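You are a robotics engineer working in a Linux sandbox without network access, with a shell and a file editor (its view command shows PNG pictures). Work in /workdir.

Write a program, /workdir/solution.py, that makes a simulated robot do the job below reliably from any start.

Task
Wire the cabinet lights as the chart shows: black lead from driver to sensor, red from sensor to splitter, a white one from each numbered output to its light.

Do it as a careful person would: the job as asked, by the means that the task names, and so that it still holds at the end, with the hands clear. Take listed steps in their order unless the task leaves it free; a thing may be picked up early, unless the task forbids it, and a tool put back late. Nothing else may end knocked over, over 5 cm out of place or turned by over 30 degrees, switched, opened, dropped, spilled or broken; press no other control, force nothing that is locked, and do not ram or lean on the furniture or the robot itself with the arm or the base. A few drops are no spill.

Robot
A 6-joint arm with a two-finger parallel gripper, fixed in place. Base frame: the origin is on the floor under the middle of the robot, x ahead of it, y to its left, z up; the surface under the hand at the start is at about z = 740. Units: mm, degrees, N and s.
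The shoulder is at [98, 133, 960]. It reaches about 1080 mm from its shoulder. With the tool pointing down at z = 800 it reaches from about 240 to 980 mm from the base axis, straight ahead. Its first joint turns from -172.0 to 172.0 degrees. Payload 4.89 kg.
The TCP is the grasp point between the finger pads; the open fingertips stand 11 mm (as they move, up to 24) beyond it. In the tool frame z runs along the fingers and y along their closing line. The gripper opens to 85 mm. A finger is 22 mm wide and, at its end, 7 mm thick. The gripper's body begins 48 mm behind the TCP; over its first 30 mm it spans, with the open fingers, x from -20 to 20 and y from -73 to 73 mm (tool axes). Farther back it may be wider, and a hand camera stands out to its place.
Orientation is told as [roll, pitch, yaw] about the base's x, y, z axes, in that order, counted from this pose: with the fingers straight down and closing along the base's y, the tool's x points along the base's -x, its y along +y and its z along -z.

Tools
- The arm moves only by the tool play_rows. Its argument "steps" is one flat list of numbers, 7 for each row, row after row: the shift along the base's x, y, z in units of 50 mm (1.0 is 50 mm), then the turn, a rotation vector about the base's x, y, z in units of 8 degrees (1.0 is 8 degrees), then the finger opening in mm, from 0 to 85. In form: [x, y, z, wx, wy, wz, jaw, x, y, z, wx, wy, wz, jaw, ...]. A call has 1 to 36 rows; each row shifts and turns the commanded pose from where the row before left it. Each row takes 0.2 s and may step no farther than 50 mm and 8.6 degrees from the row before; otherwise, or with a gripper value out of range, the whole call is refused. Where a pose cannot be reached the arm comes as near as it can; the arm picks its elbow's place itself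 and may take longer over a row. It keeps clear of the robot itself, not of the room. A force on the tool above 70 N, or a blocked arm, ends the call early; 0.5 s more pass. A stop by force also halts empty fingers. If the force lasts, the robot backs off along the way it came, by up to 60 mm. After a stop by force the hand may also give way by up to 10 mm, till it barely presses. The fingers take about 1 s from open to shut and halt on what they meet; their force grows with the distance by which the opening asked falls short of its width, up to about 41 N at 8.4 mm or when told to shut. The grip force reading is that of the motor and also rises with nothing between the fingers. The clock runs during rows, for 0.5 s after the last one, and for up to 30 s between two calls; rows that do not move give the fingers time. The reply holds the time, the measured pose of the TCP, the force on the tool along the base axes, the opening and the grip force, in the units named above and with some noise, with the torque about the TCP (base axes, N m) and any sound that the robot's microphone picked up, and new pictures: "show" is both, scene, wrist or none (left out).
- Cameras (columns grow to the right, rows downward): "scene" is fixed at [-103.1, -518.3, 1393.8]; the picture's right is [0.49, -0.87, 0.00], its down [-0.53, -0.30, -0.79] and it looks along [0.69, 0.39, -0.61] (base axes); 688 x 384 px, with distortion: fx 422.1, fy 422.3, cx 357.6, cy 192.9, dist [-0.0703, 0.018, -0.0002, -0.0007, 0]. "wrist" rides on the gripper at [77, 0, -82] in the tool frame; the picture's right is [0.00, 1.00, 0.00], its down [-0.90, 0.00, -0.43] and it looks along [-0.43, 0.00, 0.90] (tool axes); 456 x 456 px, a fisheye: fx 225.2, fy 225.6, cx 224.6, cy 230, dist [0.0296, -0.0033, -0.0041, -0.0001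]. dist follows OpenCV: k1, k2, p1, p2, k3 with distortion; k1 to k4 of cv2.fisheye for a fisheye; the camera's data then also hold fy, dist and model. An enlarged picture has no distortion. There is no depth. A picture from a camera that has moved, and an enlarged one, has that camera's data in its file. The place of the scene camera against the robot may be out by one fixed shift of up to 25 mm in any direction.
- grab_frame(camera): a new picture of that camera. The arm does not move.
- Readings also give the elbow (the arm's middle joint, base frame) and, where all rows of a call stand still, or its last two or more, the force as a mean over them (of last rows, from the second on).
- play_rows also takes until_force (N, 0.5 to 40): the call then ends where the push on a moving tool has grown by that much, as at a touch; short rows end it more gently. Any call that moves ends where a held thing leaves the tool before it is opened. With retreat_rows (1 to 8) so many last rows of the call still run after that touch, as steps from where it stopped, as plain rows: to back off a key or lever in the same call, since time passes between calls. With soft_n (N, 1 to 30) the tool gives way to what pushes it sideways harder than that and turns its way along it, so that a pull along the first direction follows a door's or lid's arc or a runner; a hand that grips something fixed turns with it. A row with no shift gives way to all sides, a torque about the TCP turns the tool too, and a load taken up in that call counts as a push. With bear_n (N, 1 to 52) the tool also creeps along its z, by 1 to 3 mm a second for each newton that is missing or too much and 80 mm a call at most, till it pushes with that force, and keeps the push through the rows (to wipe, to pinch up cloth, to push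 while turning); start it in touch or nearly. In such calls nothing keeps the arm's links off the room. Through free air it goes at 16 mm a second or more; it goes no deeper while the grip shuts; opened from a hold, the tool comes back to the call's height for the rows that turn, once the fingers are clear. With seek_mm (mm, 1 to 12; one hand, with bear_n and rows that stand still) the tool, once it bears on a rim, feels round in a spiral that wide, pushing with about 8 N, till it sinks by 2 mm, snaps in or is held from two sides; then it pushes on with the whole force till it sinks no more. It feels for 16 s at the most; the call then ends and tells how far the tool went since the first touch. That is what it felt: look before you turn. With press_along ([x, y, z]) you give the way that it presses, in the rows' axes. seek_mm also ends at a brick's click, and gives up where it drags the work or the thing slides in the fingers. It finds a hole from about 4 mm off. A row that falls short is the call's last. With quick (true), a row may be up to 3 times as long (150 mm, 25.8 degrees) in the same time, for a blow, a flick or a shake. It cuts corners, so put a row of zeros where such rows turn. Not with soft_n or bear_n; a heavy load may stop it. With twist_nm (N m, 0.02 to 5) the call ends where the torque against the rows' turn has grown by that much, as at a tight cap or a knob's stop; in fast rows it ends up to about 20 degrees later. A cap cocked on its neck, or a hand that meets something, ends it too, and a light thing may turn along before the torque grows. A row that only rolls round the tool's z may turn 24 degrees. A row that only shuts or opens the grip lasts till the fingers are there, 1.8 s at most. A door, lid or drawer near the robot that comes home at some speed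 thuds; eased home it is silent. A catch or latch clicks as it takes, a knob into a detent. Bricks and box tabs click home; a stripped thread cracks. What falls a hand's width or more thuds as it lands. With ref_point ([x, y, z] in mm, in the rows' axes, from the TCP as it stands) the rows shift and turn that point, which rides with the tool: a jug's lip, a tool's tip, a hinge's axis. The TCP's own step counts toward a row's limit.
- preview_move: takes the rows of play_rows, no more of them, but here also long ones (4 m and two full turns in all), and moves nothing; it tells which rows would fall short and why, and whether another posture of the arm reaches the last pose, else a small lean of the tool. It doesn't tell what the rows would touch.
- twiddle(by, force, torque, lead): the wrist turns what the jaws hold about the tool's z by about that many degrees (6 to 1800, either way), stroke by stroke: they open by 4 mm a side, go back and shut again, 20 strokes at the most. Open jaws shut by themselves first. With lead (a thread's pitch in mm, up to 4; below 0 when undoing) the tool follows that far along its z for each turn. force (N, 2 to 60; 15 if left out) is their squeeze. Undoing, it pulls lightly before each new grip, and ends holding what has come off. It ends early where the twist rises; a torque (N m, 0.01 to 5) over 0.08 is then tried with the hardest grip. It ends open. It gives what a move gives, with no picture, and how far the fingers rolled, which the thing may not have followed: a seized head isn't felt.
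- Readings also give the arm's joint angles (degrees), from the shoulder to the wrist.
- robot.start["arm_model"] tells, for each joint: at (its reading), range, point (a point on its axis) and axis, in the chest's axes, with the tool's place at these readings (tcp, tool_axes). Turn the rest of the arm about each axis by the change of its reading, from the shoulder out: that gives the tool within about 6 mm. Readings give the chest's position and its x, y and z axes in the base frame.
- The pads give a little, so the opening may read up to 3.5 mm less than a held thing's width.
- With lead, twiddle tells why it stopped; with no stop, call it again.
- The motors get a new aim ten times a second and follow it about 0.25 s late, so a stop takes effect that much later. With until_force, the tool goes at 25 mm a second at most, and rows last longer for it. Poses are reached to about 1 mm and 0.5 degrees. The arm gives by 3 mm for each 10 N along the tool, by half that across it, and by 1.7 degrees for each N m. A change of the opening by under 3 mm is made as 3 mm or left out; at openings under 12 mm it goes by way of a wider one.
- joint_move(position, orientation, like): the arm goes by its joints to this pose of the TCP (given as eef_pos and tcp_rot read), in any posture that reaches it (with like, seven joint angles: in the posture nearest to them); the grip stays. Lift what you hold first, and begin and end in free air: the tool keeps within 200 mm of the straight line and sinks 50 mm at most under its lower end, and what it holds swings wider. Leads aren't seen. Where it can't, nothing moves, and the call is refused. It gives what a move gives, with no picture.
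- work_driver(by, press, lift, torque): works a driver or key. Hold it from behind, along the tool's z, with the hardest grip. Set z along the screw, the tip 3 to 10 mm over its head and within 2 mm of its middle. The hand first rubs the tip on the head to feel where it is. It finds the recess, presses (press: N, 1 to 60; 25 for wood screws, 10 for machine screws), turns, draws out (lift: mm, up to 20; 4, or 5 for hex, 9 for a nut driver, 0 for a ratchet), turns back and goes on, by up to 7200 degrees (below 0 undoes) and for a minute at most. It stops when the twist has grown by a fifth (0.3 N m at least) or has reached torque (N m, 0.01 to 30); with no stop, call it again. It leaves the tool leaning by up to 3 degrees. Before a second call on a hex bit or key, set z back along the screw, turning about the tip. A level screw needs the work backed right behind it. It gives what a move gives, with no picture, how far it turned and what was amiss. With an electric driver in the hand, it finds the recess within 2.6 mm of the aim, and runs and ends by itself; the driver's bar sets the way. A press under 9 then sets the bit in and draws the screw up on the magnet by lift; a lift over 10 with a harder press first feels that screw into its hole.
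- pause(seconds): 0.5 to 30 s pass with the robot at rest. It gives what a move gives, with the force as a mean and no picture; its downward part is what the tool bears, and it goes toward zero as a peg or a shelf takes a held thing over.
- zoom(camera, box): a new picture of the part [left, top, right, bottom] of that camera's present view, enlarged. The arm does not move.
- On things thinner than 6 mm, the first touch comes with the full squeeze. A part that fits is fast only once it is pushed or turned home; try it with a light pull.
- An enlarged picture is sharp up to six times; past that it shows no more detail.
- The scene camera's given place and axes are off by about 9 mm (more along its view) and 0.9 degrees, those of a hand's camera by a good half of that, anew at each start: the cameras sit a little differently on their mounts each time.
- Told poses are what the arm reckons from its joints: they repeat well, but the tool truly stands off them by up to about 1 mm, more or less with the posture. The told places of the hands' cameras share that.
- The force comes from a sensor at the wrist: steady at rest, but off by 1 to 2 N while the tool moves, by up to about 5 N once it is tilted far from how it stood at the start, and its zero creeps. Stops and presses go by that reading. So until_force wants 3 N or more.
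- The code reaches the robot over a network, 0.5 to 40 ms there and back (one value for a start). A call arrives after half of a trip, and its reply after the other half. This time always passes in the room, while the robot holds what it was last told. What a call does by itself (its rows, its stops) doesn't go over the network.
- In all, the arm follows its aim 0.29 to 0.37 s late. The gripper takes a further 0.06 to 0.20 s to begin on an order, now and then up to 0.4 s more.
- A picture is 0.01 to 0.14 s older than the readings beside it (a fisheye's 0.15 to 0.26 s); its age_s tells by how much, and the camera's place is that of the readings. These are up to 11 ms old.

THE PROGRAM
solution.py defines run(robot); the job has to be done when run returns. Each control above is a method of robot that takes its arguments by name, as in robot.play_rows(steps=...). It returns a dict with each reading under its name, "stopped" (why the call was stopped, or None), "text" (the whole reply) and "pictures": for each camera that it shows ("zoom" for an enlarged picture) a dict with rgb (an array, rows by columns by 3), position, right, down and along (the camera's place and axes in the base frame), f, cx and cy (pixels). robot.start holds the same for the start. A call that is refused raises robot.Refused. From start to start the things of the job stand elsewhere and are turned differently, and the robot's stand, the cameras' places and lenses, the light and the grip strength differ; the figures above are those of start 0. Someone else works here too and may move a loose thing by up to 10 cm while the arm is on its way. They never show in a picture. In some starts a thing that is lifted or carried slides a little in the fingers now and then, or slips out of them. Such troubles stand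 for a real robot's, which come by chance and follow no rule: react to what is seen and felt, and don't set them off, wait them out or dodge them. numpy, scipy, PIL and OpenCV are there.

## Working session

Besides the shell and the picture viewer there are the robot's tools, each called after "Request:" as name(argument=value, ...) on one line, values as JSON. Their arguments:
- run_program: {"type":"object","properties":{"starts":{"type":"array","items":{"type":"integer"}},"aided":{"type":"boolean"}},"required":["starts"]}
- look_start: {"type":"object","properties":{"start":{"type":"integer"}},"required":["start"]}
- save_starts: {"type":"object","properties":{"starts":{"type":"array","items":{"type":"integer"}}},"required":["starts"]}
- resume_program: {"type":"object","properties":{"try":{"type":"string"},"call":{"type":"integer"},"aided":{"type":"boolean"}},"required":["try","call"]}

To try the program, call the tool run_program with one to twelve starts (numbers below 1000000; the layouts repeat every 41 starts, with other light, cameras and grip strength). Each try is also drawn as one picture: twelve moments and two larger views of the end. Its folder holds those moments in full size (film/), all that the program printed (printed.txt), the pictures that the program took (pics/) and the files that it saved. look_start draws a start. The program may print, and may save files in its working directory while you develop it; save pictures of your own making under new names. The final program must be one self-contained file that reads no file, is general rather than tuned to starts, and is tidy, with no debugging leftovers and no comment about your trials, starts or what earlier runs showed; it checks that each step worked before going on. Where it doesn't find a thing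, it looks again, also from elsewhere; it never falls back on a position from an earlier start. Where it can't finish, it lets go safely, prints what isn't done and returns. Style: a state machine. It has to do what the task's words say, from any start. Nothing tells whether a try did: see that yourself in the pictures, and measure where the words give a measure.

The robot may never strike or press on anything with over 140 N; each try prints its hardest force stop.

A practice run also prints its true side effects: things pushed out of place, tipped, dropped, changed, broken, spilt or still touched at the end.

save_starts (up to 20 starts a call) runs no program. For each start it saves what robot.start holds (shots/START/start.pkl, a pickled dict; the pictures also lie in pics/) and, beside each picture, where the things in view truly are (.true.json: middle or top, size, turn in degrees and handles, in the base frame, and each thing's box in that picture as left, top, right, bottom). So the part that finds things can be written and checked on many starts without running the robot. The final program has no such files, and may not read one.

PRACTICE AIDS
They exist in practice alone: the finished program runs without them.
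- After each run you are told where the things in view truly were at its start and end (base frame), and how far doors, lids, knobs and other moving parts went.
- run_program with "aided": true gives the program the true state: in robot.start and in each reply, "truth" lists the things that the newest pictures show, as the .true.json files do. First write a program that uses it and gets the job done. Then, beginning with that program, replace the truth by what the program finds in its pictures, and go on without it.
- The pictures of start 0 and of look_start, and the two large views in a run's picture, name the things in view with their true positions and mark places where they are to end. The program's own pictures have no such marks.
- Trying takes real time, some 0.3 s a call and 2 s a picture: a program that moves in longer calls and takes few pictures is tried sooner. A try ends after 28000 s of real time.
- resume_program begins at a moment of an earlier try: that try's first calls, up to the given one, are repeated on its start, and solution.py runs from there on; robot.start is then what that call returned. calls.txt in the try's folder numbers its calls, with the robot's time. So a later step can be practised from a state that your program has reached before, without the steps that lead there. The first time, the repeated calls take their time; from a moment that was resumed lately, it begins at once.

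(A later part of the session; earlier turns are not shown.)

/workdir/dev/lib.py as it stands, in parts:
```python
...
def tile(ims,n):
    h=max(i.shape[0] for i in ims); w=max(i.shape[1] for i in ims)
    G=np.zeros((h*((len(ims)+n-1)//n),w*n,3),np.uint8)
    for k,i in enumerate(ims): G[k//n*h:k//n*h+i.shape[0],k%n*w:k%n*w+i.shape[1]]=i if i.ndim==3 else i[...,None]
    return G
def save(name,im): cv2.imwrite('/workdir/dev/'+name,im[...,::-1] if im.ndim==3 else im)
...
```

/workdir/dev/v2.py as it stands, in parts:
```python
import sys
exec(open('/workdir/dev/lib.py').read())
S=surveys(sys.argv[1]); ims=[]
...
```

View /workdir/dev/v.png

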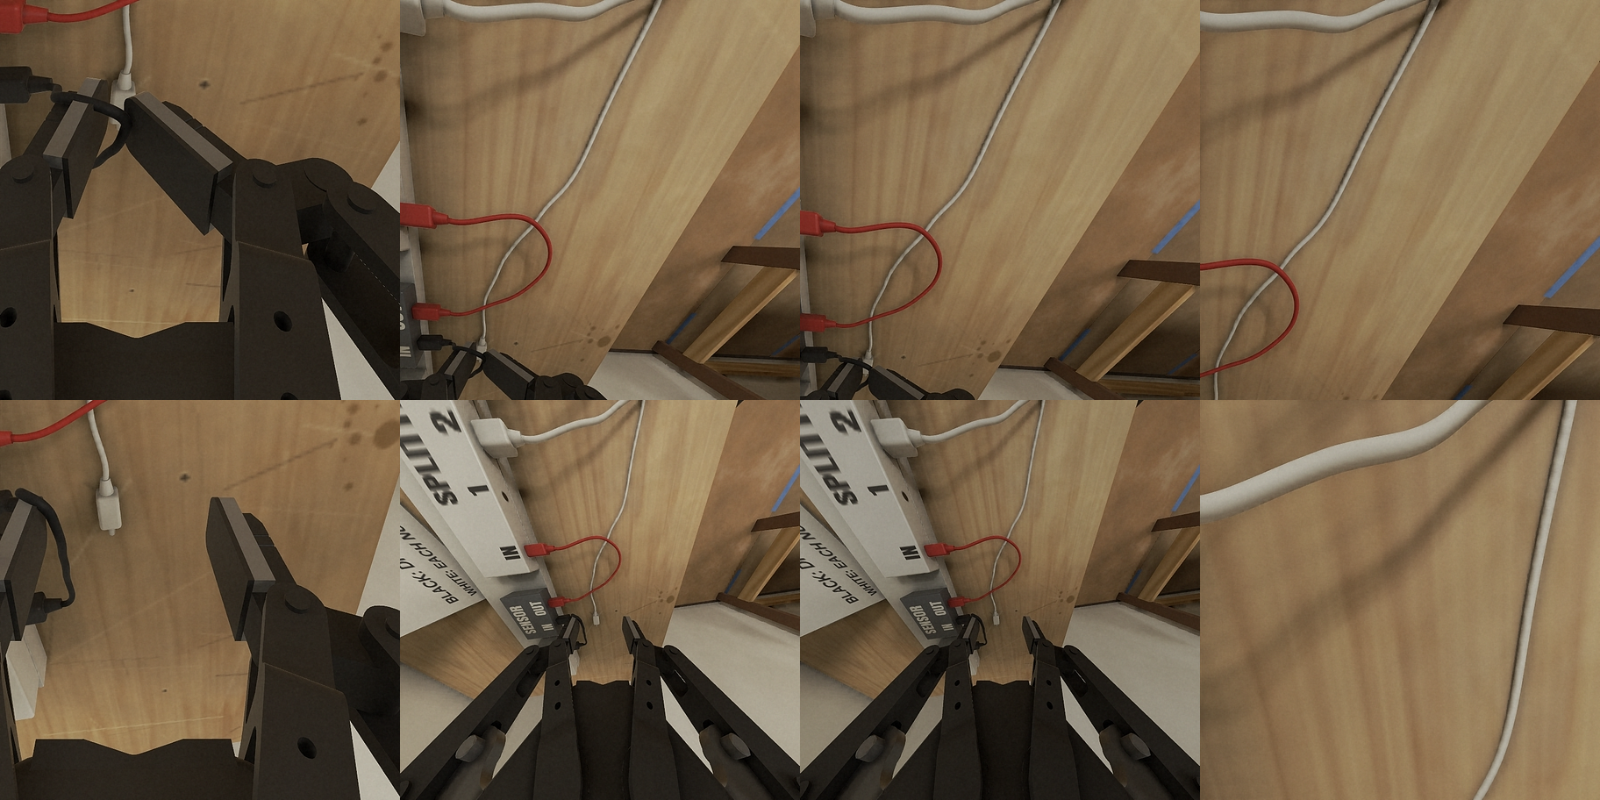

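```bash
cd /workdir; cat > dev/brief.sh <<'E'
#!/bin/sh
# brief.sh run [from] [to]
cut -c1-170 /workdir/runs/$1/dev.txt | awk -v a=${2:-0} -v b=${3:-999} '/SURVEY>CHOOSE R/{r=substr($4,2)+0} r>=a && r<=b' | grep -v "APPROACH>TAKE\|SHIFT>LET_GO\|PUSH_HOME>LET_GO\|CALIBRATE" | grep -v "^      #.*14\.[0-9]   $" | sed 's/; the commanded.*//; s/(the readings.*//; s/SURVEY>CHOOSE //; s/CHOOSE>APPROACH //; s/(0.0, 0.0, 0.0)//; s/(0, 0, 0)//; s/stopped in row//' | awk '{ if ($3 ~ /^R[0-9]+$/) printf "\n%s", $0; else { if ($2 ~ /s$/) {$1="";$2=""}; gsub(/ +/," "); printf " ;%s", $0} } END{print ""}'
E
chmod +x dev/brief.sh; dev/brief.sh 016_start31 0 16; dev/brief.sh 016_start14 0 36
```

```text
#22 25s R1 b0.86/999 r0.94/999 w0.91/190 w0.93/155 w0.68/155 w0.74/190 ; driver out | loose white [ -37. -102.] h-178 c0.5 jaw25 gap2.0 al0 (0, 0, -15) by [ -21. -118.] ; TAKE>SHIFT w13.9 z27.6
#38 53s R2 b0.87/999 r0.94/999 w0.93/160 w0.95/203 w0.80/203 w0.78/160 ; driver out | cable white [109. -41.] h-180 c1.5 jaw14 gap0.0 al0 by [ -80. -139.] ; #42 [109.4 -40.7 24.8] [-0.3 -0.1 0.5] 13.6 8: touch was asked ; TAKE>SHIFT w2.3 z24.8 ; #46 [ 28.8 -178.9 28. ] [ 0.2 -0.1 0.9] 2.3 3: touch was asked
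#54 84s R3 b0.71/999 r0.94/999 w0.95/123 w0.95/123 w0.80/192 w0.82/192 ; driver out | loose black [-81. -80.] h138 c0.7 jaw25 gap2.0 al0 (0, 0, -25) by [160. 0.] ; TAKE>SHIFT w13.9 z27.3
#70 113s R4 b0.69/999 r0.94/999 w0.80/212 w0.95/149 w0.95/149 w0.78/212 ; driver out | firm black [ 65. -57.] h109 c0.2 jaw26 gap2.0 al-2 ; TAKE>CARRY w13.9 z26.9 ; #82 [ 8.2 -17.8 55.7] [ 4. -14.8 -1.1] 13.9  ; #83 [ 8. -14.8 55.7] [ 4.4 -18.8 0.2] 13.9  ; #84 [ 7.9 -13.1 55.7] [ 4.7 -18.9 0.2] 13.9 snap  ; #85 [ 7.8 -13.3 55.5] [ 1.8 -0.1 -3.2] 13.9 
#93 143s R5 b0.79/999 r0.94/999 w0.95/171 w0.95/171 w0.73/212 w0.90/213 ; sensor in | cable black [ 34. -123.] h-7 c1.5 jaw14 gap0.0 al0 by [-15. 26.] ; #97 [ 33.5 -122.5 24.9] [-0. -0.1 0.2] 13.6 8: touch was asked ; TAKE>SHIFT w2.9 z25.2
#109 167s R6 b0.74/999 r0.94/999 w0.90/210 w0.95/192 w0.95/192 w0.80/226 ; sensor in | cable black [ 18. -123.] h-21 c1.0 jaw14 gap0.0 al0 by [-28. -10.] ; #113 [ 17.3 -122. 24.9] [ 0.1 -0.4 0.5] 13.9 8: touch was asked ; TAKE>SHIFT w2.0 z24.9
#125 192s R7 b0.68/999 r0.93/999 w0.95/185 w0.90/183 w0.94/183 w0.80/227 ; sensor in | loose black [ 85. -144.] h-6 c0.6 jaw25 gap5.5 al0 by [-80. 29.] ; APPROACH>SURVEY [ 84.6 -143.6] h-6
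#132 204s R8 b0.65/999 r0.94/999 w0.95/186 w0.90/187 w0.95/186 w0.80/226 ; sensor in | loose black [ 83. -143.] h-9 c0.6 jaw25 gap5.5 al0 by [-80. 29.] ; APPROACH>SURVEY [ 82.6 -143.3] h-9
#139 216s R9 b0.67/999 r0.94/999 w0.95/187 w0.90/185 w0.95/185 w0.76/227 ; sensor in | loose black [ 85. -144.] h-8 c0.6 jaw25 gap5.5 al0 by [-80. 29.] ; APPROACH>SURVEY [ 85.1 -143.6] h-8
#146 228s R10 b0.66/999 r0.94/999 w0.90/186 w0.95/186 w0.95/186 w0.79/226 ; sensor in | loose black [ 85. -143.] h-6 c0.6 jaw25 gap5.5 al0 by [-80. 29.] ; TAKE>SHIFT w13.9 z29.4
#162 255s R11 b0.77/999 r0.94/999 w0.90/193 w0.95/7 w0.95/7 w0.80/192 ; sensor in | firm black [ 16. -128.] h-15 c0.3 jaw26 gap2.0 al-2 ; APPROACH>SURVEY [ 15.5 -128.4] h-15
#169 267s R12 b0.77/999 r0.94/999 w0.90/230 w0.95/18 w0.95/18 w0.80/230 ; sensor in | firm black [ 15. -128.] h-15 c0.4 jaw26 gap2.0 al-2 ; APPROACH>SURVEY [ 15. -127.9] h-15
#176 279s R13 b0.78/999 r0.94/999 w0.90/230 w0.95/31 w0.95/31 w0.79/229 ; sensor in | pressed black [ 15. -128.] h90 c2.5 jaw0 gap14.0 al0 by [-28. -10.] ; #180 [ 14.8 -127.9 38.2] [-0.5 -0.3 0.3] 0.0 8: touch was asked ; TAKE>SHIFT w0.0 z38.2
#190 299s R14 b0.75/999 r0.94/999 w0.90/230 w0.95/48 w0.95/48 w0.74/230 ; sensor in | cable black [ -28. -127.] h-19 c2.0 jaw14 gap0.0 al0 (0, 0, 15) by [-30. 0.] ; #194 [ -21. -129.1 26.8] [ 0.3 -0.1 -0.2] 14.5 8: touch was asked ; TAKE>SHIFT w2.3 z26.7
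#206 324s R15 b0.66/999 r0.94/999 w0.90/192 w0.95/1 w0.94/1 w0.74/192 ; sensor in | pressed black [ -5. -163.] h90 c2.5 jaw0 gap14.0 al0 by [-5. 30.] ; #210 [ -5.3 -163. 38.3] [-0.1 0.2 0.9] 0.0 8: touch was asked ; TAKE>SHIFT w0.0 z38.3
#220 345s R16 b0.66/999 r0.94/999 w0.90/230 w0.94/1 w0.95/1 w0.73/230 ; sensor in | cable black [ -28. -138.] h-34 c1.8 jaw14 gap0.0 al0 (180, 0, -15) by [-23. 19.] ; #224 [ -21.1 -139.6 26.8] [-0.3 -0.4 0.3] 13.6 8: touch was asked ; TAKE>SHIFT w2.3 z26.8

#22 26s R1 b0.83/999 r0.95/999 w0.82/191 w0.82/191 w0.65/191 w0.87/192 ; driver out | loose white [ 97. -55.] h-169 c0.6 jaw25 gap5.5 al0 by [ -80. -139.] ; TAKE>SHIFT w14.0 z29.2
#38 58s R2 b0.81/999 r0.95/999 w0.83/211 w0.82/211 w0.78/211 w0.88/212 ; driver out | loose black [ 9. -35.] h176 c0.6 jaw20 gap1.5 al0 (0, -10, 0) by [-42. -35.] ; TAKE>SHIFT w14.4 z29.6
#54 85s R3 b0.76/999 r0.95/999 w0.83/230 w0.82/230 w0.80/170 w0.88/170 ; driver out | firm black [-33. -71.] h174 c0.2 jaw26 gap2.0 al-2 ; TAKE>CARRY w14.0 z26.0 ; #67 [ -0.2 -12.8 56.2] [ 3.2 -9.4 0. ] 14.0 snap 
#76 118s R4 b0.87/999 r0.94/999 w0.82/229 w0.82/229 w0.88/168 w0.80/168 ; sensor in | loose black [197. -73.] h18 c0.6 jaw25 gap5.5 al0 by [-160. 0.] ; TAKE>SHIFT w14.0 z30.3
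#92 148s R5 b0.79/999 r0.95/999 w0.82/210 w0.83/208 w0.81/146 w0.87/146 ; sensor in | firm black [ 61. -72.] h28 c0.2 jaw26 gap2.0 al-2 ; TAKE>CARRY w14.0 z25.5 ; #108 [ 79.8 -11.7 54.8] [ 4.1 -30.1 3.9] 14.0 snap 
#117 184s R6 b*/0 r0.95/999 w0.82/226 w0.82/226 w0.80/163 w0.87/163 ; sensor out | firm red [369. -55.] h175 c1.6 jaw21 gap2.0 al-5 ; TAKE>CARRY w14.0 z26.4 ; #130 [119.8 -16.1 57. ] [ 2.2 -10.6 1.9] 14.0 snap 
#139 216s R7 b*/0 r0.95/999 w0.81/223 w0.83/223 w0.82/162 w0.88/162 ; splitter in | loose red [ 327. -130.] h-2 c0.6 jaw25 gap5.5 al0 by [-23. 19.] ; TAKE>SHIFT w14.0 z29.2
#155 242s R8 b*/0 r0.94/999 w0.82/222 w0.82/222 w0.87/159 w0.81/159 ; splitter in | firm red [ 304. -112.] h16 c0.2 jaw26 gap2.0 al-2 ; TAKE>CARRY w14.0 z25.7 ; #168 [199.7 -14.7 55.7] [ 2.5 -14.8 2.8] 14.0 snap 
#177 274s R9 b*/0 r*/0 w0.82/220 w0.82/219 w0.81/158 w0.87/158 ; light 1 | loose white [426. -26.] h2 c0.9 jaw25 gap1.0 al0 (0, 18, 0) by [ 65. -55.] ; TAKE>SHIFT w15.1 z31.1
#193 302s R10 b*/0 r*/0 w0.82/205 w0.83/205 w0.49/24 w0.82/24 ; light 1 | firm white [491. -82.] h0 c0.2 jaw26 gap2.0 al-2 ; TAKE>CARRY w14.0 z25.7 ; #206 [450.1 -14.8 55.9] [ -0. -14.2 1.7] 14.0 snap 
#215 334s R11 b*/0 r*/0 w0.76/22 w0.83/207 w0.82/206 w0.79/22 ; light 2 | pressed white [499. -11.] h90 c2.5 jaw0 gap14.0 al0 (0, 0, -15) by [ 10. -54.] ; #219 [499.6 -19.3 37.8] [-0. -0.2 -0.2] 0.0 8: touch was asked ; TAKE>SHIFT w0.0 z37.8
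#229 354s R12 b*/0 r*/0 w0.76/38 w0.82/226 w0.83/226 w0.86/38 ; light 2 | pressed white [499. -13.] h90 c2.5 jaw0 gap14.0 al0 (0, 0, -15) by [ 10. -54.] ; #233 [498. -21. 38.1] [ 0.2 0.4 -0.5] 0.0 7: touch was asked ; TAKE>SHIFT w0.0 z38.1
#243 375s R13 b*/0 r*/0 w0.75/46 w0.82/226 w0.83/226 w0.84/46 ; light 2 | loose white [ -9. -156.] h-148 c0.2 jaw25 gap2.0 al0 by [-150. -55.] ; TAKE>SHIFT w14.0 z26.6
#259 407s R14 b*/0 r*/0 w0.75/112 w0.82/208 w0.82/208 w0.94/112 ; light 2 | cable white [307. -48.] h18 c1.0 jaw14 gap0.0 al0 by [150. -55.] ; #263 [307.5 -48. 24.2] [ 0.5 -0.7 0.4] 13.7 8: touch was asked ; TAKE>SHIFT w2.3 z24.1
#275 436s R15 b*/0 r*/0 w0.82/150 w0.82/188 w0.82/187 w0.94/150 ; light 2 | firm white [496. -94.] h11 c0.2 jaw26 gap2.0 al-2 ; TAKE>CARRY w14.0 z26.5 ; #288 [535.1 -14. 56.6] [ 1.5 -10.5 -0.1] 14.0 snap 
#297 467s R16 b*/0 r*/0 w0.82/34 w0.96/34 w0.82/206 w0.83/206 ; light 3 | loose white [ 647. -182.] h-1 c0.5 jaw25 gap2.0 al0 (0, 0, -15) by [-60. 104.] ; TAKE>SHIFT w14.0 z26.8
#313 496s R17 b*/0 r*/0 w0.81/35 w0.96/52 w0.83/210 w0.90/35 ; light 3 | firm white [592. -78.] h16 c0.2 jaw26 gap2.0 al-2 ; TAKE>CARRY w14.0 z25.6 ; #326 [620.1 -13.4 55.5] [ 0.8 -10.5 -0.7] 14.0 snap 
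#335 528s R18 b*/0 r*/0 w0.82/53 w0.96/53 w0.97/53 w0.82/53 ; light 4 | cable white [ 609. -143.] h-7 c1.0 jaw14 gap0.0 al0 by [-123. -103.] ; #339 [ 609.7 -142.5 24.3] [ 0.8 -0.1 0.7] 13.7 8: touch was asked ; TAKE>SHIFT w2.9 z24.3
#351 559s R19 b*/0 r*/0 w0.81/52 w0.96/52 w0.97/44 w0.64/44 ; light 4 | firm white [ 604. -224.] h20 c0.5 jaw26 gap2.0 al-5 ; #352 [ 597.6 -225.1 107.3] [ 0.7 -0.4 -0.9] 25.9 row 10 (row 10: the arm would meet the robot's body; short by 3.0 mm and 1.0 degrees) ; TAKE>CARRY w14.0 z26.0 ; #358 [ 602.3 -225.6 62.4] [ 0.8 -0.2 -1.1] 14.0 row 1 (row 1: the arm would meet the robot's body; short by 14.0 mm and 0.0 degrees) ; CARRY>LET_GO ; #362 [ 602.2 -226. 64. ] [ 1.1 -0.6 -0.9] 23.9 row 1 (row 1: the arm would meet the robot's body; short by 27.0 mm and 0.0 degrees)
#367 583s R20 b*/0 r*/0 w0.82/52 w0.96/52 w0.97/77 w0.64/77 ; light 4 | loose white [ 607. -226.] h19 c0.5 jaw25 gap2.0 al0 (0, 0, -15) by [-15. 84.] ; TAKE>SHIFT w14.0 z26.6
#383 612s R21 b*/0 r*/0 w0.81/52 w0.97/52 w0.96/69 w0.64/69 ; light 4 | loose white [ 630. -157.] h32 c0.5 jaw25 gap2.0 al0 (0, 0, -15) by [-23. 19.] ; TAKE>SHIFT w14.0 z27.3
#399 638s R22 b*/0 r*/0 w0.81/52 w0.96/52 w0.97/90 w0.64/90 ; light 4 | firm white [ 610. -137.] h48 c0.2 jaw26 gap2.0 al-2 ; TAKE>CARRY w14.0 z25.6 ; #412 [699.1 -13.6 55.2] [ -0.2 -14.7 2.6] 14.0 snap 
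#421 669s R23 b*/0 r*/0 w0.85/52 w0.96/52 w0.97/209 w0.97/205 ; output 4 | loose white [ 236. -159.] h-180 c0.6 jaw25 gap5.5 al0 by [80. 29.] ; TAKE>SHIFT w14.0 z29.1
#437 698s R24 b*/0 r*/0 w0.86/55 w0.96/55 w0.97/223 w0.80/222 ; output 4 | loose white [ 314. -132.] h-179 c0.6 jaw25 gap5.5 al0 by [ 23. -19.] ; TAKE>SHIFT w14.4 z30.3
#453 725s R25 b*/0 r*/0 w0.48/0 w0.96/110 w0.96/114 w0.89/34 ; output 4 | loose white [ 334. -156.] h-178 c0.7 jaw20 gap5.5 al0 by [113. 41.] ; TAKE>SHIFT w14.0 z29.0
#469 754s R26 b*/0 r*/0 w0.75/107 w0.96/195 w0.97/107 w0.80/176 ; output 4 | cable white [ 549. -210.] h120 c1.0 jaw14 gap0.0 al0 by [ -5. -30.] ; #473 [ 548.6 -209.2 24.3] [-0.2 -0.9 0.2] 14.0 8: touch was asked ; TAKE>SHIFT w2.9 z24.4
#485 777s R27 b*/0 r*/0 w0.74/132 w0.97/192 w0.96/132 w0.88/188 ; output 4 | cable white [ 500. -183.] h136 c1.0 jaw14 gap0.0 al0 by [ 65. -55.] ; #489 [ 500.4 -182.4 24.2] [ 0.6 -0.9 0.2] 13.7 8: touch was asked ; TAKE>SHIFT w2.9 z24.3
#501 802s R28 b*/0 r*/0 w0.74/111 w0.96/111 w0.96/93 w0.74/0 ; CHOOSE>SURVEY
#506 808s R29 b*/0 r*/0 w0.90/109 w0.96/111 w0.96/114 w0.63/0 ; CHOOSE>SURVEY
#511 814s R30 b*/0 r*/0 w0.58/131 w0.95/132 w0.96/135 w0.87/0 ; output 4 | loose white [ 509. -186.] h-44 c0.6 jaw25 gap5.5 al0 by [ 60. 104.] ; TAKE>SHIFT w14.0 z30.0
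#527 846s R31 b*/0 r*/0 w0.58/206 w0.95/207 w0.96/198 w0.85/198 ; output 4 | firm white [567. -80.] h110 c0.2 jaw26 gap2.0 al-2 ; TAKE>CARRY w14.0 z26.0 ; #540 [360.9 -15. 56.3] [ 2. -16.6 2.8] 14.0 snap 
#549 875s R32 b*/0 r*/0 w*/0 w0.74/154 w0.96/222 w0.96/154 ; output 3 | firm white [ 218. -188.] h171 c0.2 jaw26 gap2.0 al-2 ; TAKE>CARRY w14.0 z25.4 ; #562 [324.9 -13.3 55.5] [ 2.2 -11.5 1.8] 14.0 snap 
#571 905s R33 b*/0 r*/0 w*/0 w*/0 w0.74/221 w0.96/221 ; output 2 | loose white [ 45. -103.] h-174 c0.9 jaw20 gap5.5 al12 by [ 52. -19.] ; TAKE>SHIFT w14.0 z29.5
#587 931s R34 b*/0 r*/0 w*/0 w*/0 w0.75/175 w0.94/175 ; output 2 | firm white [ 71. -120.] h-172 c0.5 jaw26 gap2.0 al-2 ; TAKE>CARRY w14.0 z25.0 ; #595 [ 190.6 -137.8 80.1] [-10.8 10.5 -3.5] 14.0 11: the force on the tool passed its limit at 83 N  ; CARRY>LET_GO ; #596 [ 185.4 -136.4 77.2] [-11.4 0.8 -2.1] 14.0 3: touch was asked ; #600 [345. -63.8 313.1] [ 1. -1.2 0.4] 59.6 thud 
#604 958s R35 b*/0 r*/0 w*/0 w*/0 w0.83/166 w0.76/166 ; output 2 | cable white [278. -54.] h-163 c1.0 jaw14 gap0.0 al0 by [160. 0.] ; #608 [278.1 -54.6 23.9] [ 0.7 -0.3 0.5] 14.4 8: touch was asked ; TAKE>SHIFT w2.9 z23.9 ; #611 [330.6 -59. 33. ] [ 1.5 -4.3 0.2] 2.9 14: touch was asked
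#619 984s R36 b*/0 r*/0 w*/0 w*/0 w0.73/138 w0.58/138 ; output 2 | cable white [277. -90.] h-175 c1.3 jaw14 gap0.0 al0 by [113. 41.] ; #623 [277.5 -90.2 24.1] [ 1. -0.5 0.7] 13.7 8: touch was asked ; TAKE>SHIFT w1.6 z24.1
```

```bash
cd /workdir; cat > dev/v3.py <<'E'
import sys
exec(open('/workdir/dev/lib.py').read())
ims=[]
for a in sys.argv[1:]:
    d,ns=a.split(':')
    for n in ns.split(','):
        im=cv2.imread('/workdir/runs/%s/top%02d.jpg'%(d,int(n)))[:400,100:1350,::-1].copy(); cv2.putText(im,d.split('_')[1]+' R'+n,(5,60),0,0.8,(255,0,0),2)
        ims.append(cv2.resize(im,None,fx=0.72,fy=0.72,interpolation=cv2.INTER_AREA))
save('v.png',tile(ims,2))
E
python dev/v3.py 016_start14:1,11,18,23,25,28,34,35,45,70
```

```text
(no output)
```

View /workdir/dev/v.png

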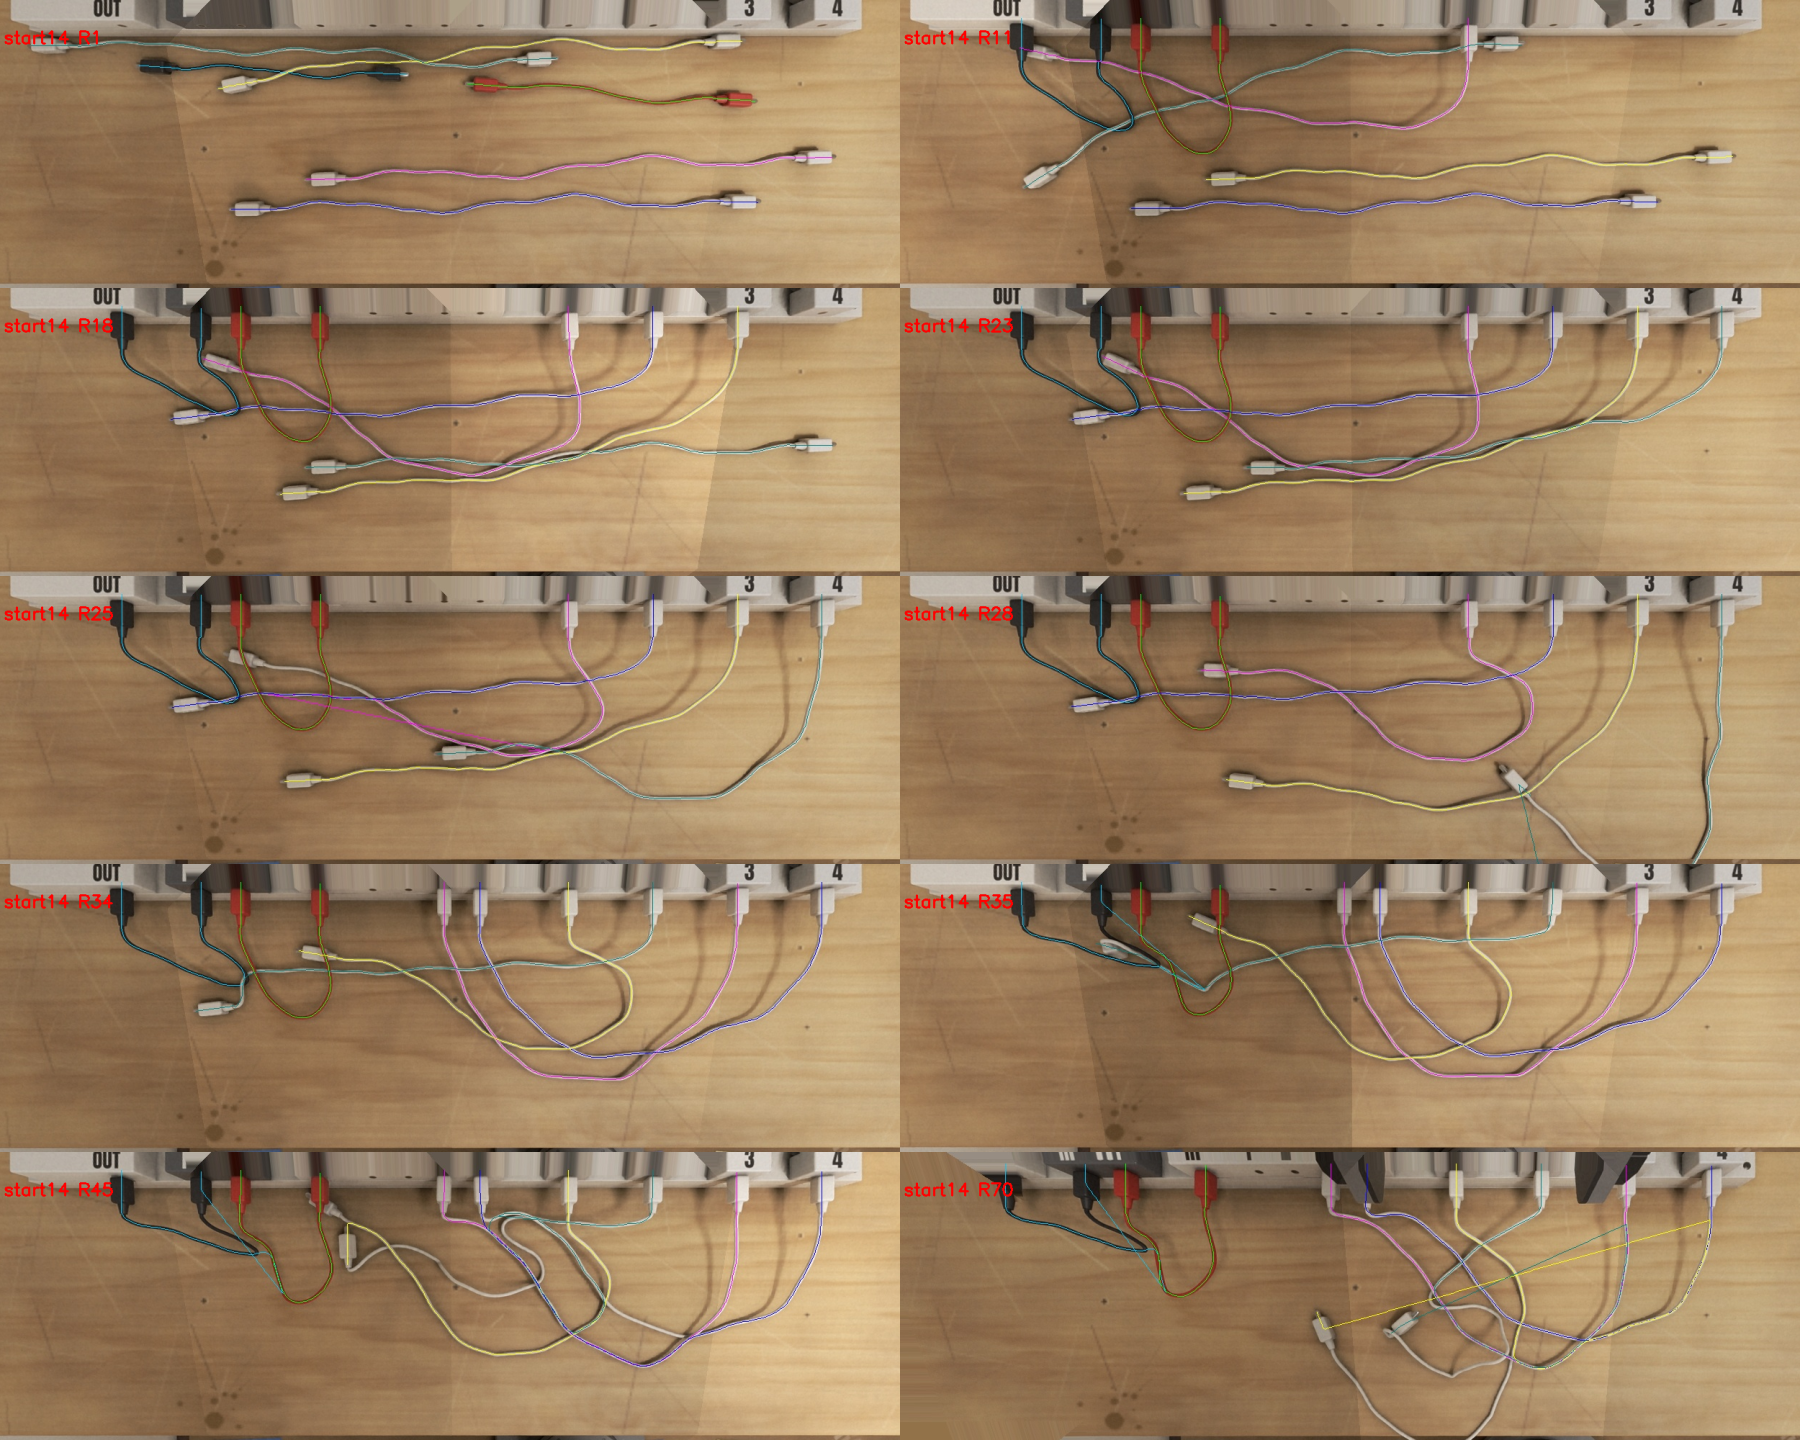

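```bash
cd /workdir; python dev/v3.py 016_start10:1,12,20,30,45 016_start37:1,12,20,30 016_start31:1,5,11; for s in 10 37; do dev/brief.sh 016_start$s 0 32 | sed 's/ b[0-9*][^;]*;/;/; s/; #[0-9]* \[[^;]*snap//; s/c[0-9.]* jaw/jaw/; s/; #[^;]*touch was asked ; TAKE>SHIFT/; T/; s/TAKE>//' | cut -c1-210; done
```

```text
#22 26s R1; driver out | loose white [ -23. -100.] h179 jaw25 gap2.0 al0 by [-52. -19.] ; SHIFT w13.9 z26.9
#38 52s R2; driver out | cable white [274. -64.] h166 jaw14 gap0.0 al0 by [ 123. -103.] ; T w2.7 z24.5
#54 81s R3; driver out | loose white [224. -76.] h144 jaw25 gap2.0 al0 by [-15. -84.] ; SHIFT w13.9 z26.0
#70 108s R4; driver out | loose white [230. -27.] h-180 jaw25 gap1.0 al0 (0, -18, 0) by [ 60. -104.] ; SHIFT w15.3 z30.5
#86 137s R5; driver out | cable black [ 38. -47.] h171 jaw14 gap0.0 al0 by [ 123. -103.] ; T w2.7 z24.6
#102 168s R6; driver out | pressed black [ 37. -107.] h90 jaw0 gap14.0 al0 by [-5. 30.] ; T w0.0 z37.9
#116 188s R7; driver out | loose black [ 34. -92.] h149 jaw25 gap5.5 al0 by [-23. 19.] ; SHIFT w13.9 z29.6
#132 213s R8; driver out | firm black [ 9. -72.] h152 jaw26 gap2.0 al-2 ; CARRY w13.9 z26.5 ; #144 [ 0.2 -18.9 56.6] [ 4.9 -13.5 -0.8] 13.9  ; #145 [ 0.5 -16.3 56.7] [ 4. -14.9 1.6] 13.9    ; #147 [ 0.2 -14.1 5
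#155 245s R9; sensor in | loose black [ 186. -100.] h11 jaw25 gap5.5 al0 by [-150. -55.] ; SHIFT w13.9 z29.7
#171 275s R10; sensor in | cable black [ 4. -181.] h-16 jaw14 gap0.0 al0 by [-42. 35.] ; T w2.7 z24.6
#187 303s R11; sensor in | firm black [ 8. -181.] h-19 jaw26 gap2.0 al-2 ; APPROACH>SURVEY [ 7.9 -180.7] h-19
#194 315s R12; sensor in | firm black [ 9. -181.] h-20 jaw26 gap2.0 al-2 ; APPROACH>SURVEY [ 8.6 -180.9] h-20
#201 328s R13; sensor in | loose black [ 6. -179.] h-19 jaw25 gap2.0 al0 by [-28. -10.] ; APPROACH>SURVEY [ 5.7 -179.5] h-19
#208 340s R14; sensor in | cable black [ -33. -169.] h-13 jaw14 gap0.0 al0 by [-28. -10.] ; T w2.0 z24.6
#224 365s R15; sensor in | loose black [ -31. -195.] h-36 jaw25 gap2.0 al0 (180, 0, 0) by [-30. 0.] ; SHIFT w13.9 z26.1
#240 391s R16; sensor in | cable black [-102. -153.] h-58 jaw14 gap0.0 al0 by [-23. 19.] ; APPROACH>SURVEY [-102.4 -152.7] h-58
#247 409s R17; sensor in | pressed black [ -57. -198.] h90 jaw0 gap14.0 al0 by [-28. 10.] ; T w0.0 z38.1 ; #253 [ -79.3 -190.9 37.9] [-0.2 -0.9 1.8] 0.0 7: the force on the tool passed its limit at 70 N 
#261 431s R18; sensor in | firm black [ -69. -189.] h-59 jaw26 gap2.0 al-2 ; CARRY w13.9 z26.5 ; #273 [ 80.3 -16.2 56.7] [ 0.9 -9.5 0.3] 13.9    ; #275 [ 80.2 -13.9 56.4] [ 0.7 -1.4 -1.2] 13.9 
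#283 468s R19; sensor out | firm red [372. -80.] h-144 jaw26 gap2.0 al-2 ; CARRY w13.9 z25.8 ; #295 [120. -19.3 56.1] [ 4.8 -17.1 3.2] 13.9  ; #296 [119.9 -18.4 56.3] [ 5. -21.9 4.1] 13.9    ; #298 [120.1 -14.4
#306 504s R20; splitter in | loose red [ 324. -103.] h28 jaw25 gap5.5 al0 by [-42. -35.] ; SHIFT w13.9 z29.9 ; #314 [ 284.1 -137.5 32.4] [-0.1 -0.5 0. ] 13.9 6: touch was asked
#322 529s R21; splitter in | firm red [ 285. -141.] h22 jaw21 gap2.0 al-2 ; CARRY w13.9 z25.4 ; #334 [200.4 -19.8 57. ] [ 2.9 -19.5 4.8] 13.9  ; #335 [200.4 -19.4 56.8] [ 3.5 -23.9 5.9] 13.9  ; #336 [200.4 -18.
#347 564s R22; light 1 | loose white [ 460. -103.] h0 jaw25 gap5.5 al0 by [30. 0.] ; SHIFT w13.9 z30.0
#363 590s R23; light 1 | firm white [ 491. -102.] h0 jaw26 gap2.0 al-2 ; CARRY w13.9 z25.9 ; #375 [450.2 -17.8 56.2] [ 1.7 -17.4 4.3] 13.9    ; #377 [450.4 -13.9 56. ] [ 0.6 -1.1 -0.5] 13.9 
#385 620s R24; light 2 | firm white [ 580. -185.] h0 jaw26 gap2.0 al-2 ; CARRY w13.9 z25.1 ; #397 [535.5 -16.6 55.1] [ 1.2 -9.1 -1. ] 13.9    ; #399 [535.7 -14.2 55. ] [-1.1 1.8 -3.9] 13.9 
#407 652s R25; light 3 | firm white [658. -88.] h-19 jaw26 gap2.0 al-2 ; CARRY w13.9 z25.6 ; #419 [620.2 -18.5 56.1] [ 3.5 -15. 1.6] 13.9    ; #421 [620.3 -15.1 55.7] [ 3. 1.6 -2.1] 13.9 
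#429 685s R26; light 4 | loose white [764. -24.] h1 jaw25 gap1.0 al0 (0, -18, 0) by [-123. -103.] ; #433 [765.3 -11.9 48.3] [-0.6 -1.8 -0.1] 24.8 2: touch was asked ; LET_GO w24.8 z48.3
#441 703s R27; light 4 | loose white [765. -24.] h1 jaw25 gap1.0 al0 (0, -18, 0) by [-123. -103.] ; #445 [765.5 -12.1 48.2] [-0.3 -1.4 0.4] 24.8 2: touch was asked ; LET_GO w24.8 z48.2
#453 721s R28; light 4 | loose white [765. -24.] h1 jaw25 gap1.0 al0 (0, -18, 0) by [-123. -103.] ; #457 [765.5 -12.2 48.2] [-0.4 -1.2 0.1] 24.5 3: touch was asked ; LET_GO w24.5 z48.2
#465 739s R29; light 4 | loose white [765. -24.] h1 jaw25 gap1.0 al0 (0, -18, 0) by [-123. -103.] ; #469 [765.8 -12.1 48.3] [-0.6 -0.9 0.4] 24.5 2: touch was asked ; LET_GO w24.5 z48.3
#477 757s R30; light 4 | loose white [765. -24.] h1 jaw25 gap1.0 al0 (0, -18, 0) by [-123. -103.] ; #481 [765. -12.1 48.1] [-0.1 -1.4 0.3] 24.5 3: touch was asked ; LET_GO w24.5 z48.1
#489 776s R31; light 4 | cable white [340. -63.] h32 jaw14 gap0.0 al0 by [ 60. -104.] ; T w2.7 z24.5
#505 802s R32; light 4 | loose white [765. -24.] h0 jaw25 gap1.0 al0 (0, -18, 0) by [-123. -103.] ; #509 [766.9 -13.2 47.9] [ 1.5 -1.6 -1.3] 24.5 2: touch was asked ; LET_GO w24.5 z47.9

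#22 26s R1; driver out | firm black [ -14. -129.] h-180 jaw26 gap2.0 al-2 ; CARRY w14.0 z26.4  
#44 58s R2; sensor in | loose black [ 188. -125.] h-5 jaw25 gap5.5 al0 by [-160. 0.] ; SHIFT w14.0 z29.5
#60 90s R3; sensor in | firm black [ 81. -165.] h-8 jaw26 gap2.0 al-2 ; CARRY w14.0 z25.7  
#83 124s R4; sensor out | cable red [554. -50.] h160 jaw14 gap0.0 al0 by [ -28. -158.] ; T w2.9 z24.3 ; #91 [ 525.6 -207.8 32.6] [-0.7 0.8 0.8] 2.9 3: touch was asked
#99 154s R5; sensor out | firm red [429. -85.] h115 jaw26 gap2.0 al-2 ; CARRY w14.0 z25.5  
#121 186s R6; splitter in | loose red [ 335. -125.] h8 jaw25 gap5.5 al0 by [-52. -19.] ; SHIFT w14.0 z28.9
#137 212s R7; splitter in | firm red [ 275. -147.] h12 jaw26 gap2.0 al-2 ; CARRY w14.0 z26.0  
#160 245s R8; light 1 | loose white [ 457. -163.] h-6 jaw25 gap5.5 al0 by [43. 74.] ; SHIFT w14.0 z29.4
#176 274s R9; light 1 | firm white [501. -88.] h-6 jaw26 gap2.0 al-2 ; CARRY w14.0 z26.7  
#198 306s R10; light 2 | firm white [ 526. -230.] h-20 jaw26 gap2.0 al-2 ; CARRY w14.0 z25.6  
#220 339s R11; light 3 | loose white [ 319. -183.] h-164 jaw25 gap1.0 al-6 (0, 18, 0) by [113. -41.] ; LET_GO w0.0 z29.9
#233 361s R12; light 3 | loose white [ 319. -183.] h-164 jaw25 gap1.0 al0 (0, 18, 0) by [113. -41.] ; LET_GO w0.0 z30.0
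#246 383s R13; light 3 | loose white [ 318. -183.] h-162 jaw25 gap1.0 al0 (0, 18, 0) by [ 42. -35.] ; LET_GO w0.0 z29.6
#259 405s R14; light 3 | pressed white [ 319. -183.] h90 jaw0 gap14.0 al0 by [ 5. -30.] ; SHIFT w0.0 z33.3
#273 425s R15; light 3 | loose white [ 318. -183.] h-162 jaw25 gap1.0 al0 (0, 18, 0) by [113. -41.] ; LET_GO w0.0 z29.6
#286 447s R16; light 3 | pressed white [ 318. -183.] h90 jaw0 gap14.0 al0 by [-5. 30.] ; SHIFT w0.0 z33.6
#300 467s R17; light 3 | cable white [ 640. -153.] h176 jaw14 gap0.0 al0 (0, 0, 15) by [-123. 103.] ; T w2.0 z26.7
#316 497s R18; light 3 | cable white [ 592. -162.] h-9 jaw14 gap0.0 al0 by [-150. -55.] ; T w2.9 z24.3 ; #324 [ 441.7 -217.4 27.4] [-0.4 0.4 0.5] 2.9 3: touch was asked
#332 527s R19; light 3 | loose white [ 346. -152.] h-129 jaw25 gap5.5 al0 by [-85. 0.] ; APPROACH>SURVEY [ 345.9 -152.4] h-129
#339 542s R20; light 3 | cable white [ 455. -143.] h83 jaw14 gap0.0 al0 by [ 123. -103.] ; T w2.9 z24.3 ; #346 [ 574. -245.2 34.6] [-0.1 0.5 -0.3] 2.9 row 32 (row 32: the arm would meet the robot's body; short 
#354 570s R21; CHOOSE>SURVEY
#359 576s R22; light 3 | pressed white [ 264. -216.] h90 jaw0 gap14.0 al0 (0, 0, -15) by [ 5. 30.] ; APPROACH>SURVEY [ 263.9 -216.2] h90
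#366 586s R23; light 3 | pressed white [ 264. -216.] h90 jaw0 gap14.0 al0 (0, 0, -15) by [ 5. 30.] ; APPROACH>SURVEY [ 263.9 -216.5] h90
#373 595s R24; light 3 | pressed white [ 261. -216.] h90 jaw0 gap14.0 al0 (0, 0, -15) by [-10. 54.] ; APPROACH>SURVEY [ 261.4 -216. ] h90
#380 605s R25; light 3 | cable white [594. -88.] h11 jaw14 gap0.0 al0 by [ -28. -158.] ; APPROACH>SURVEY [594.2 -87.8] h11
#387 616s R26; light 3 | loose white [ 264. -210.] h179 jaw25 gap1.0 al-12 (0, 18, -15) by [-27. 48.] ; LET_GO w1.2 z30.9
#400 639s R27; light 3 | pressed white [ 260. -218.] h90 jaw0 gap14.0 al0 (0, 0, -15) by [-10. 54.] ; APPROACH>SURVEY [ 259.9 -217.7] h90
#407 648s R28; light 3 | cable white [602. -86.] h11 jaw14 gap0.0 al0 by [ -28. -158.] ; APPROACH>SURVEY [602.3 -85.8] h11
#414 660s R29; light 3 | pressed white [ 260. -218.] h90 jaw0 gap14.0 al0 (0, 0, -15) by [-10. 54.] ; APPROACH>SURVEY [ 259.9 -217.7] h90
#421 670s R30; light 3 | cable white [601. -85.] h11 jaw14 gap0.0 al0 by [ -28. -158.] ; APPROACH>SURVEY [601.3 -85.4] h11
#428 682s R31; light 3 | loose white [ 260. -211.] h-178 jaw25 gap1.0 al-12 (0, 18, -15) by [-65. 55.] ; APPROACH>SURVEY [ 260.4 -211.4] h-178
#435 695s R32; light 3 | pressed white [ 261. -217.] h90 jaw0 gap14.0 al0 (0, 0, -15) by [ 5. 30.] ; APPROACH>SURVEY [ 260.9 -216.7] h90
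```

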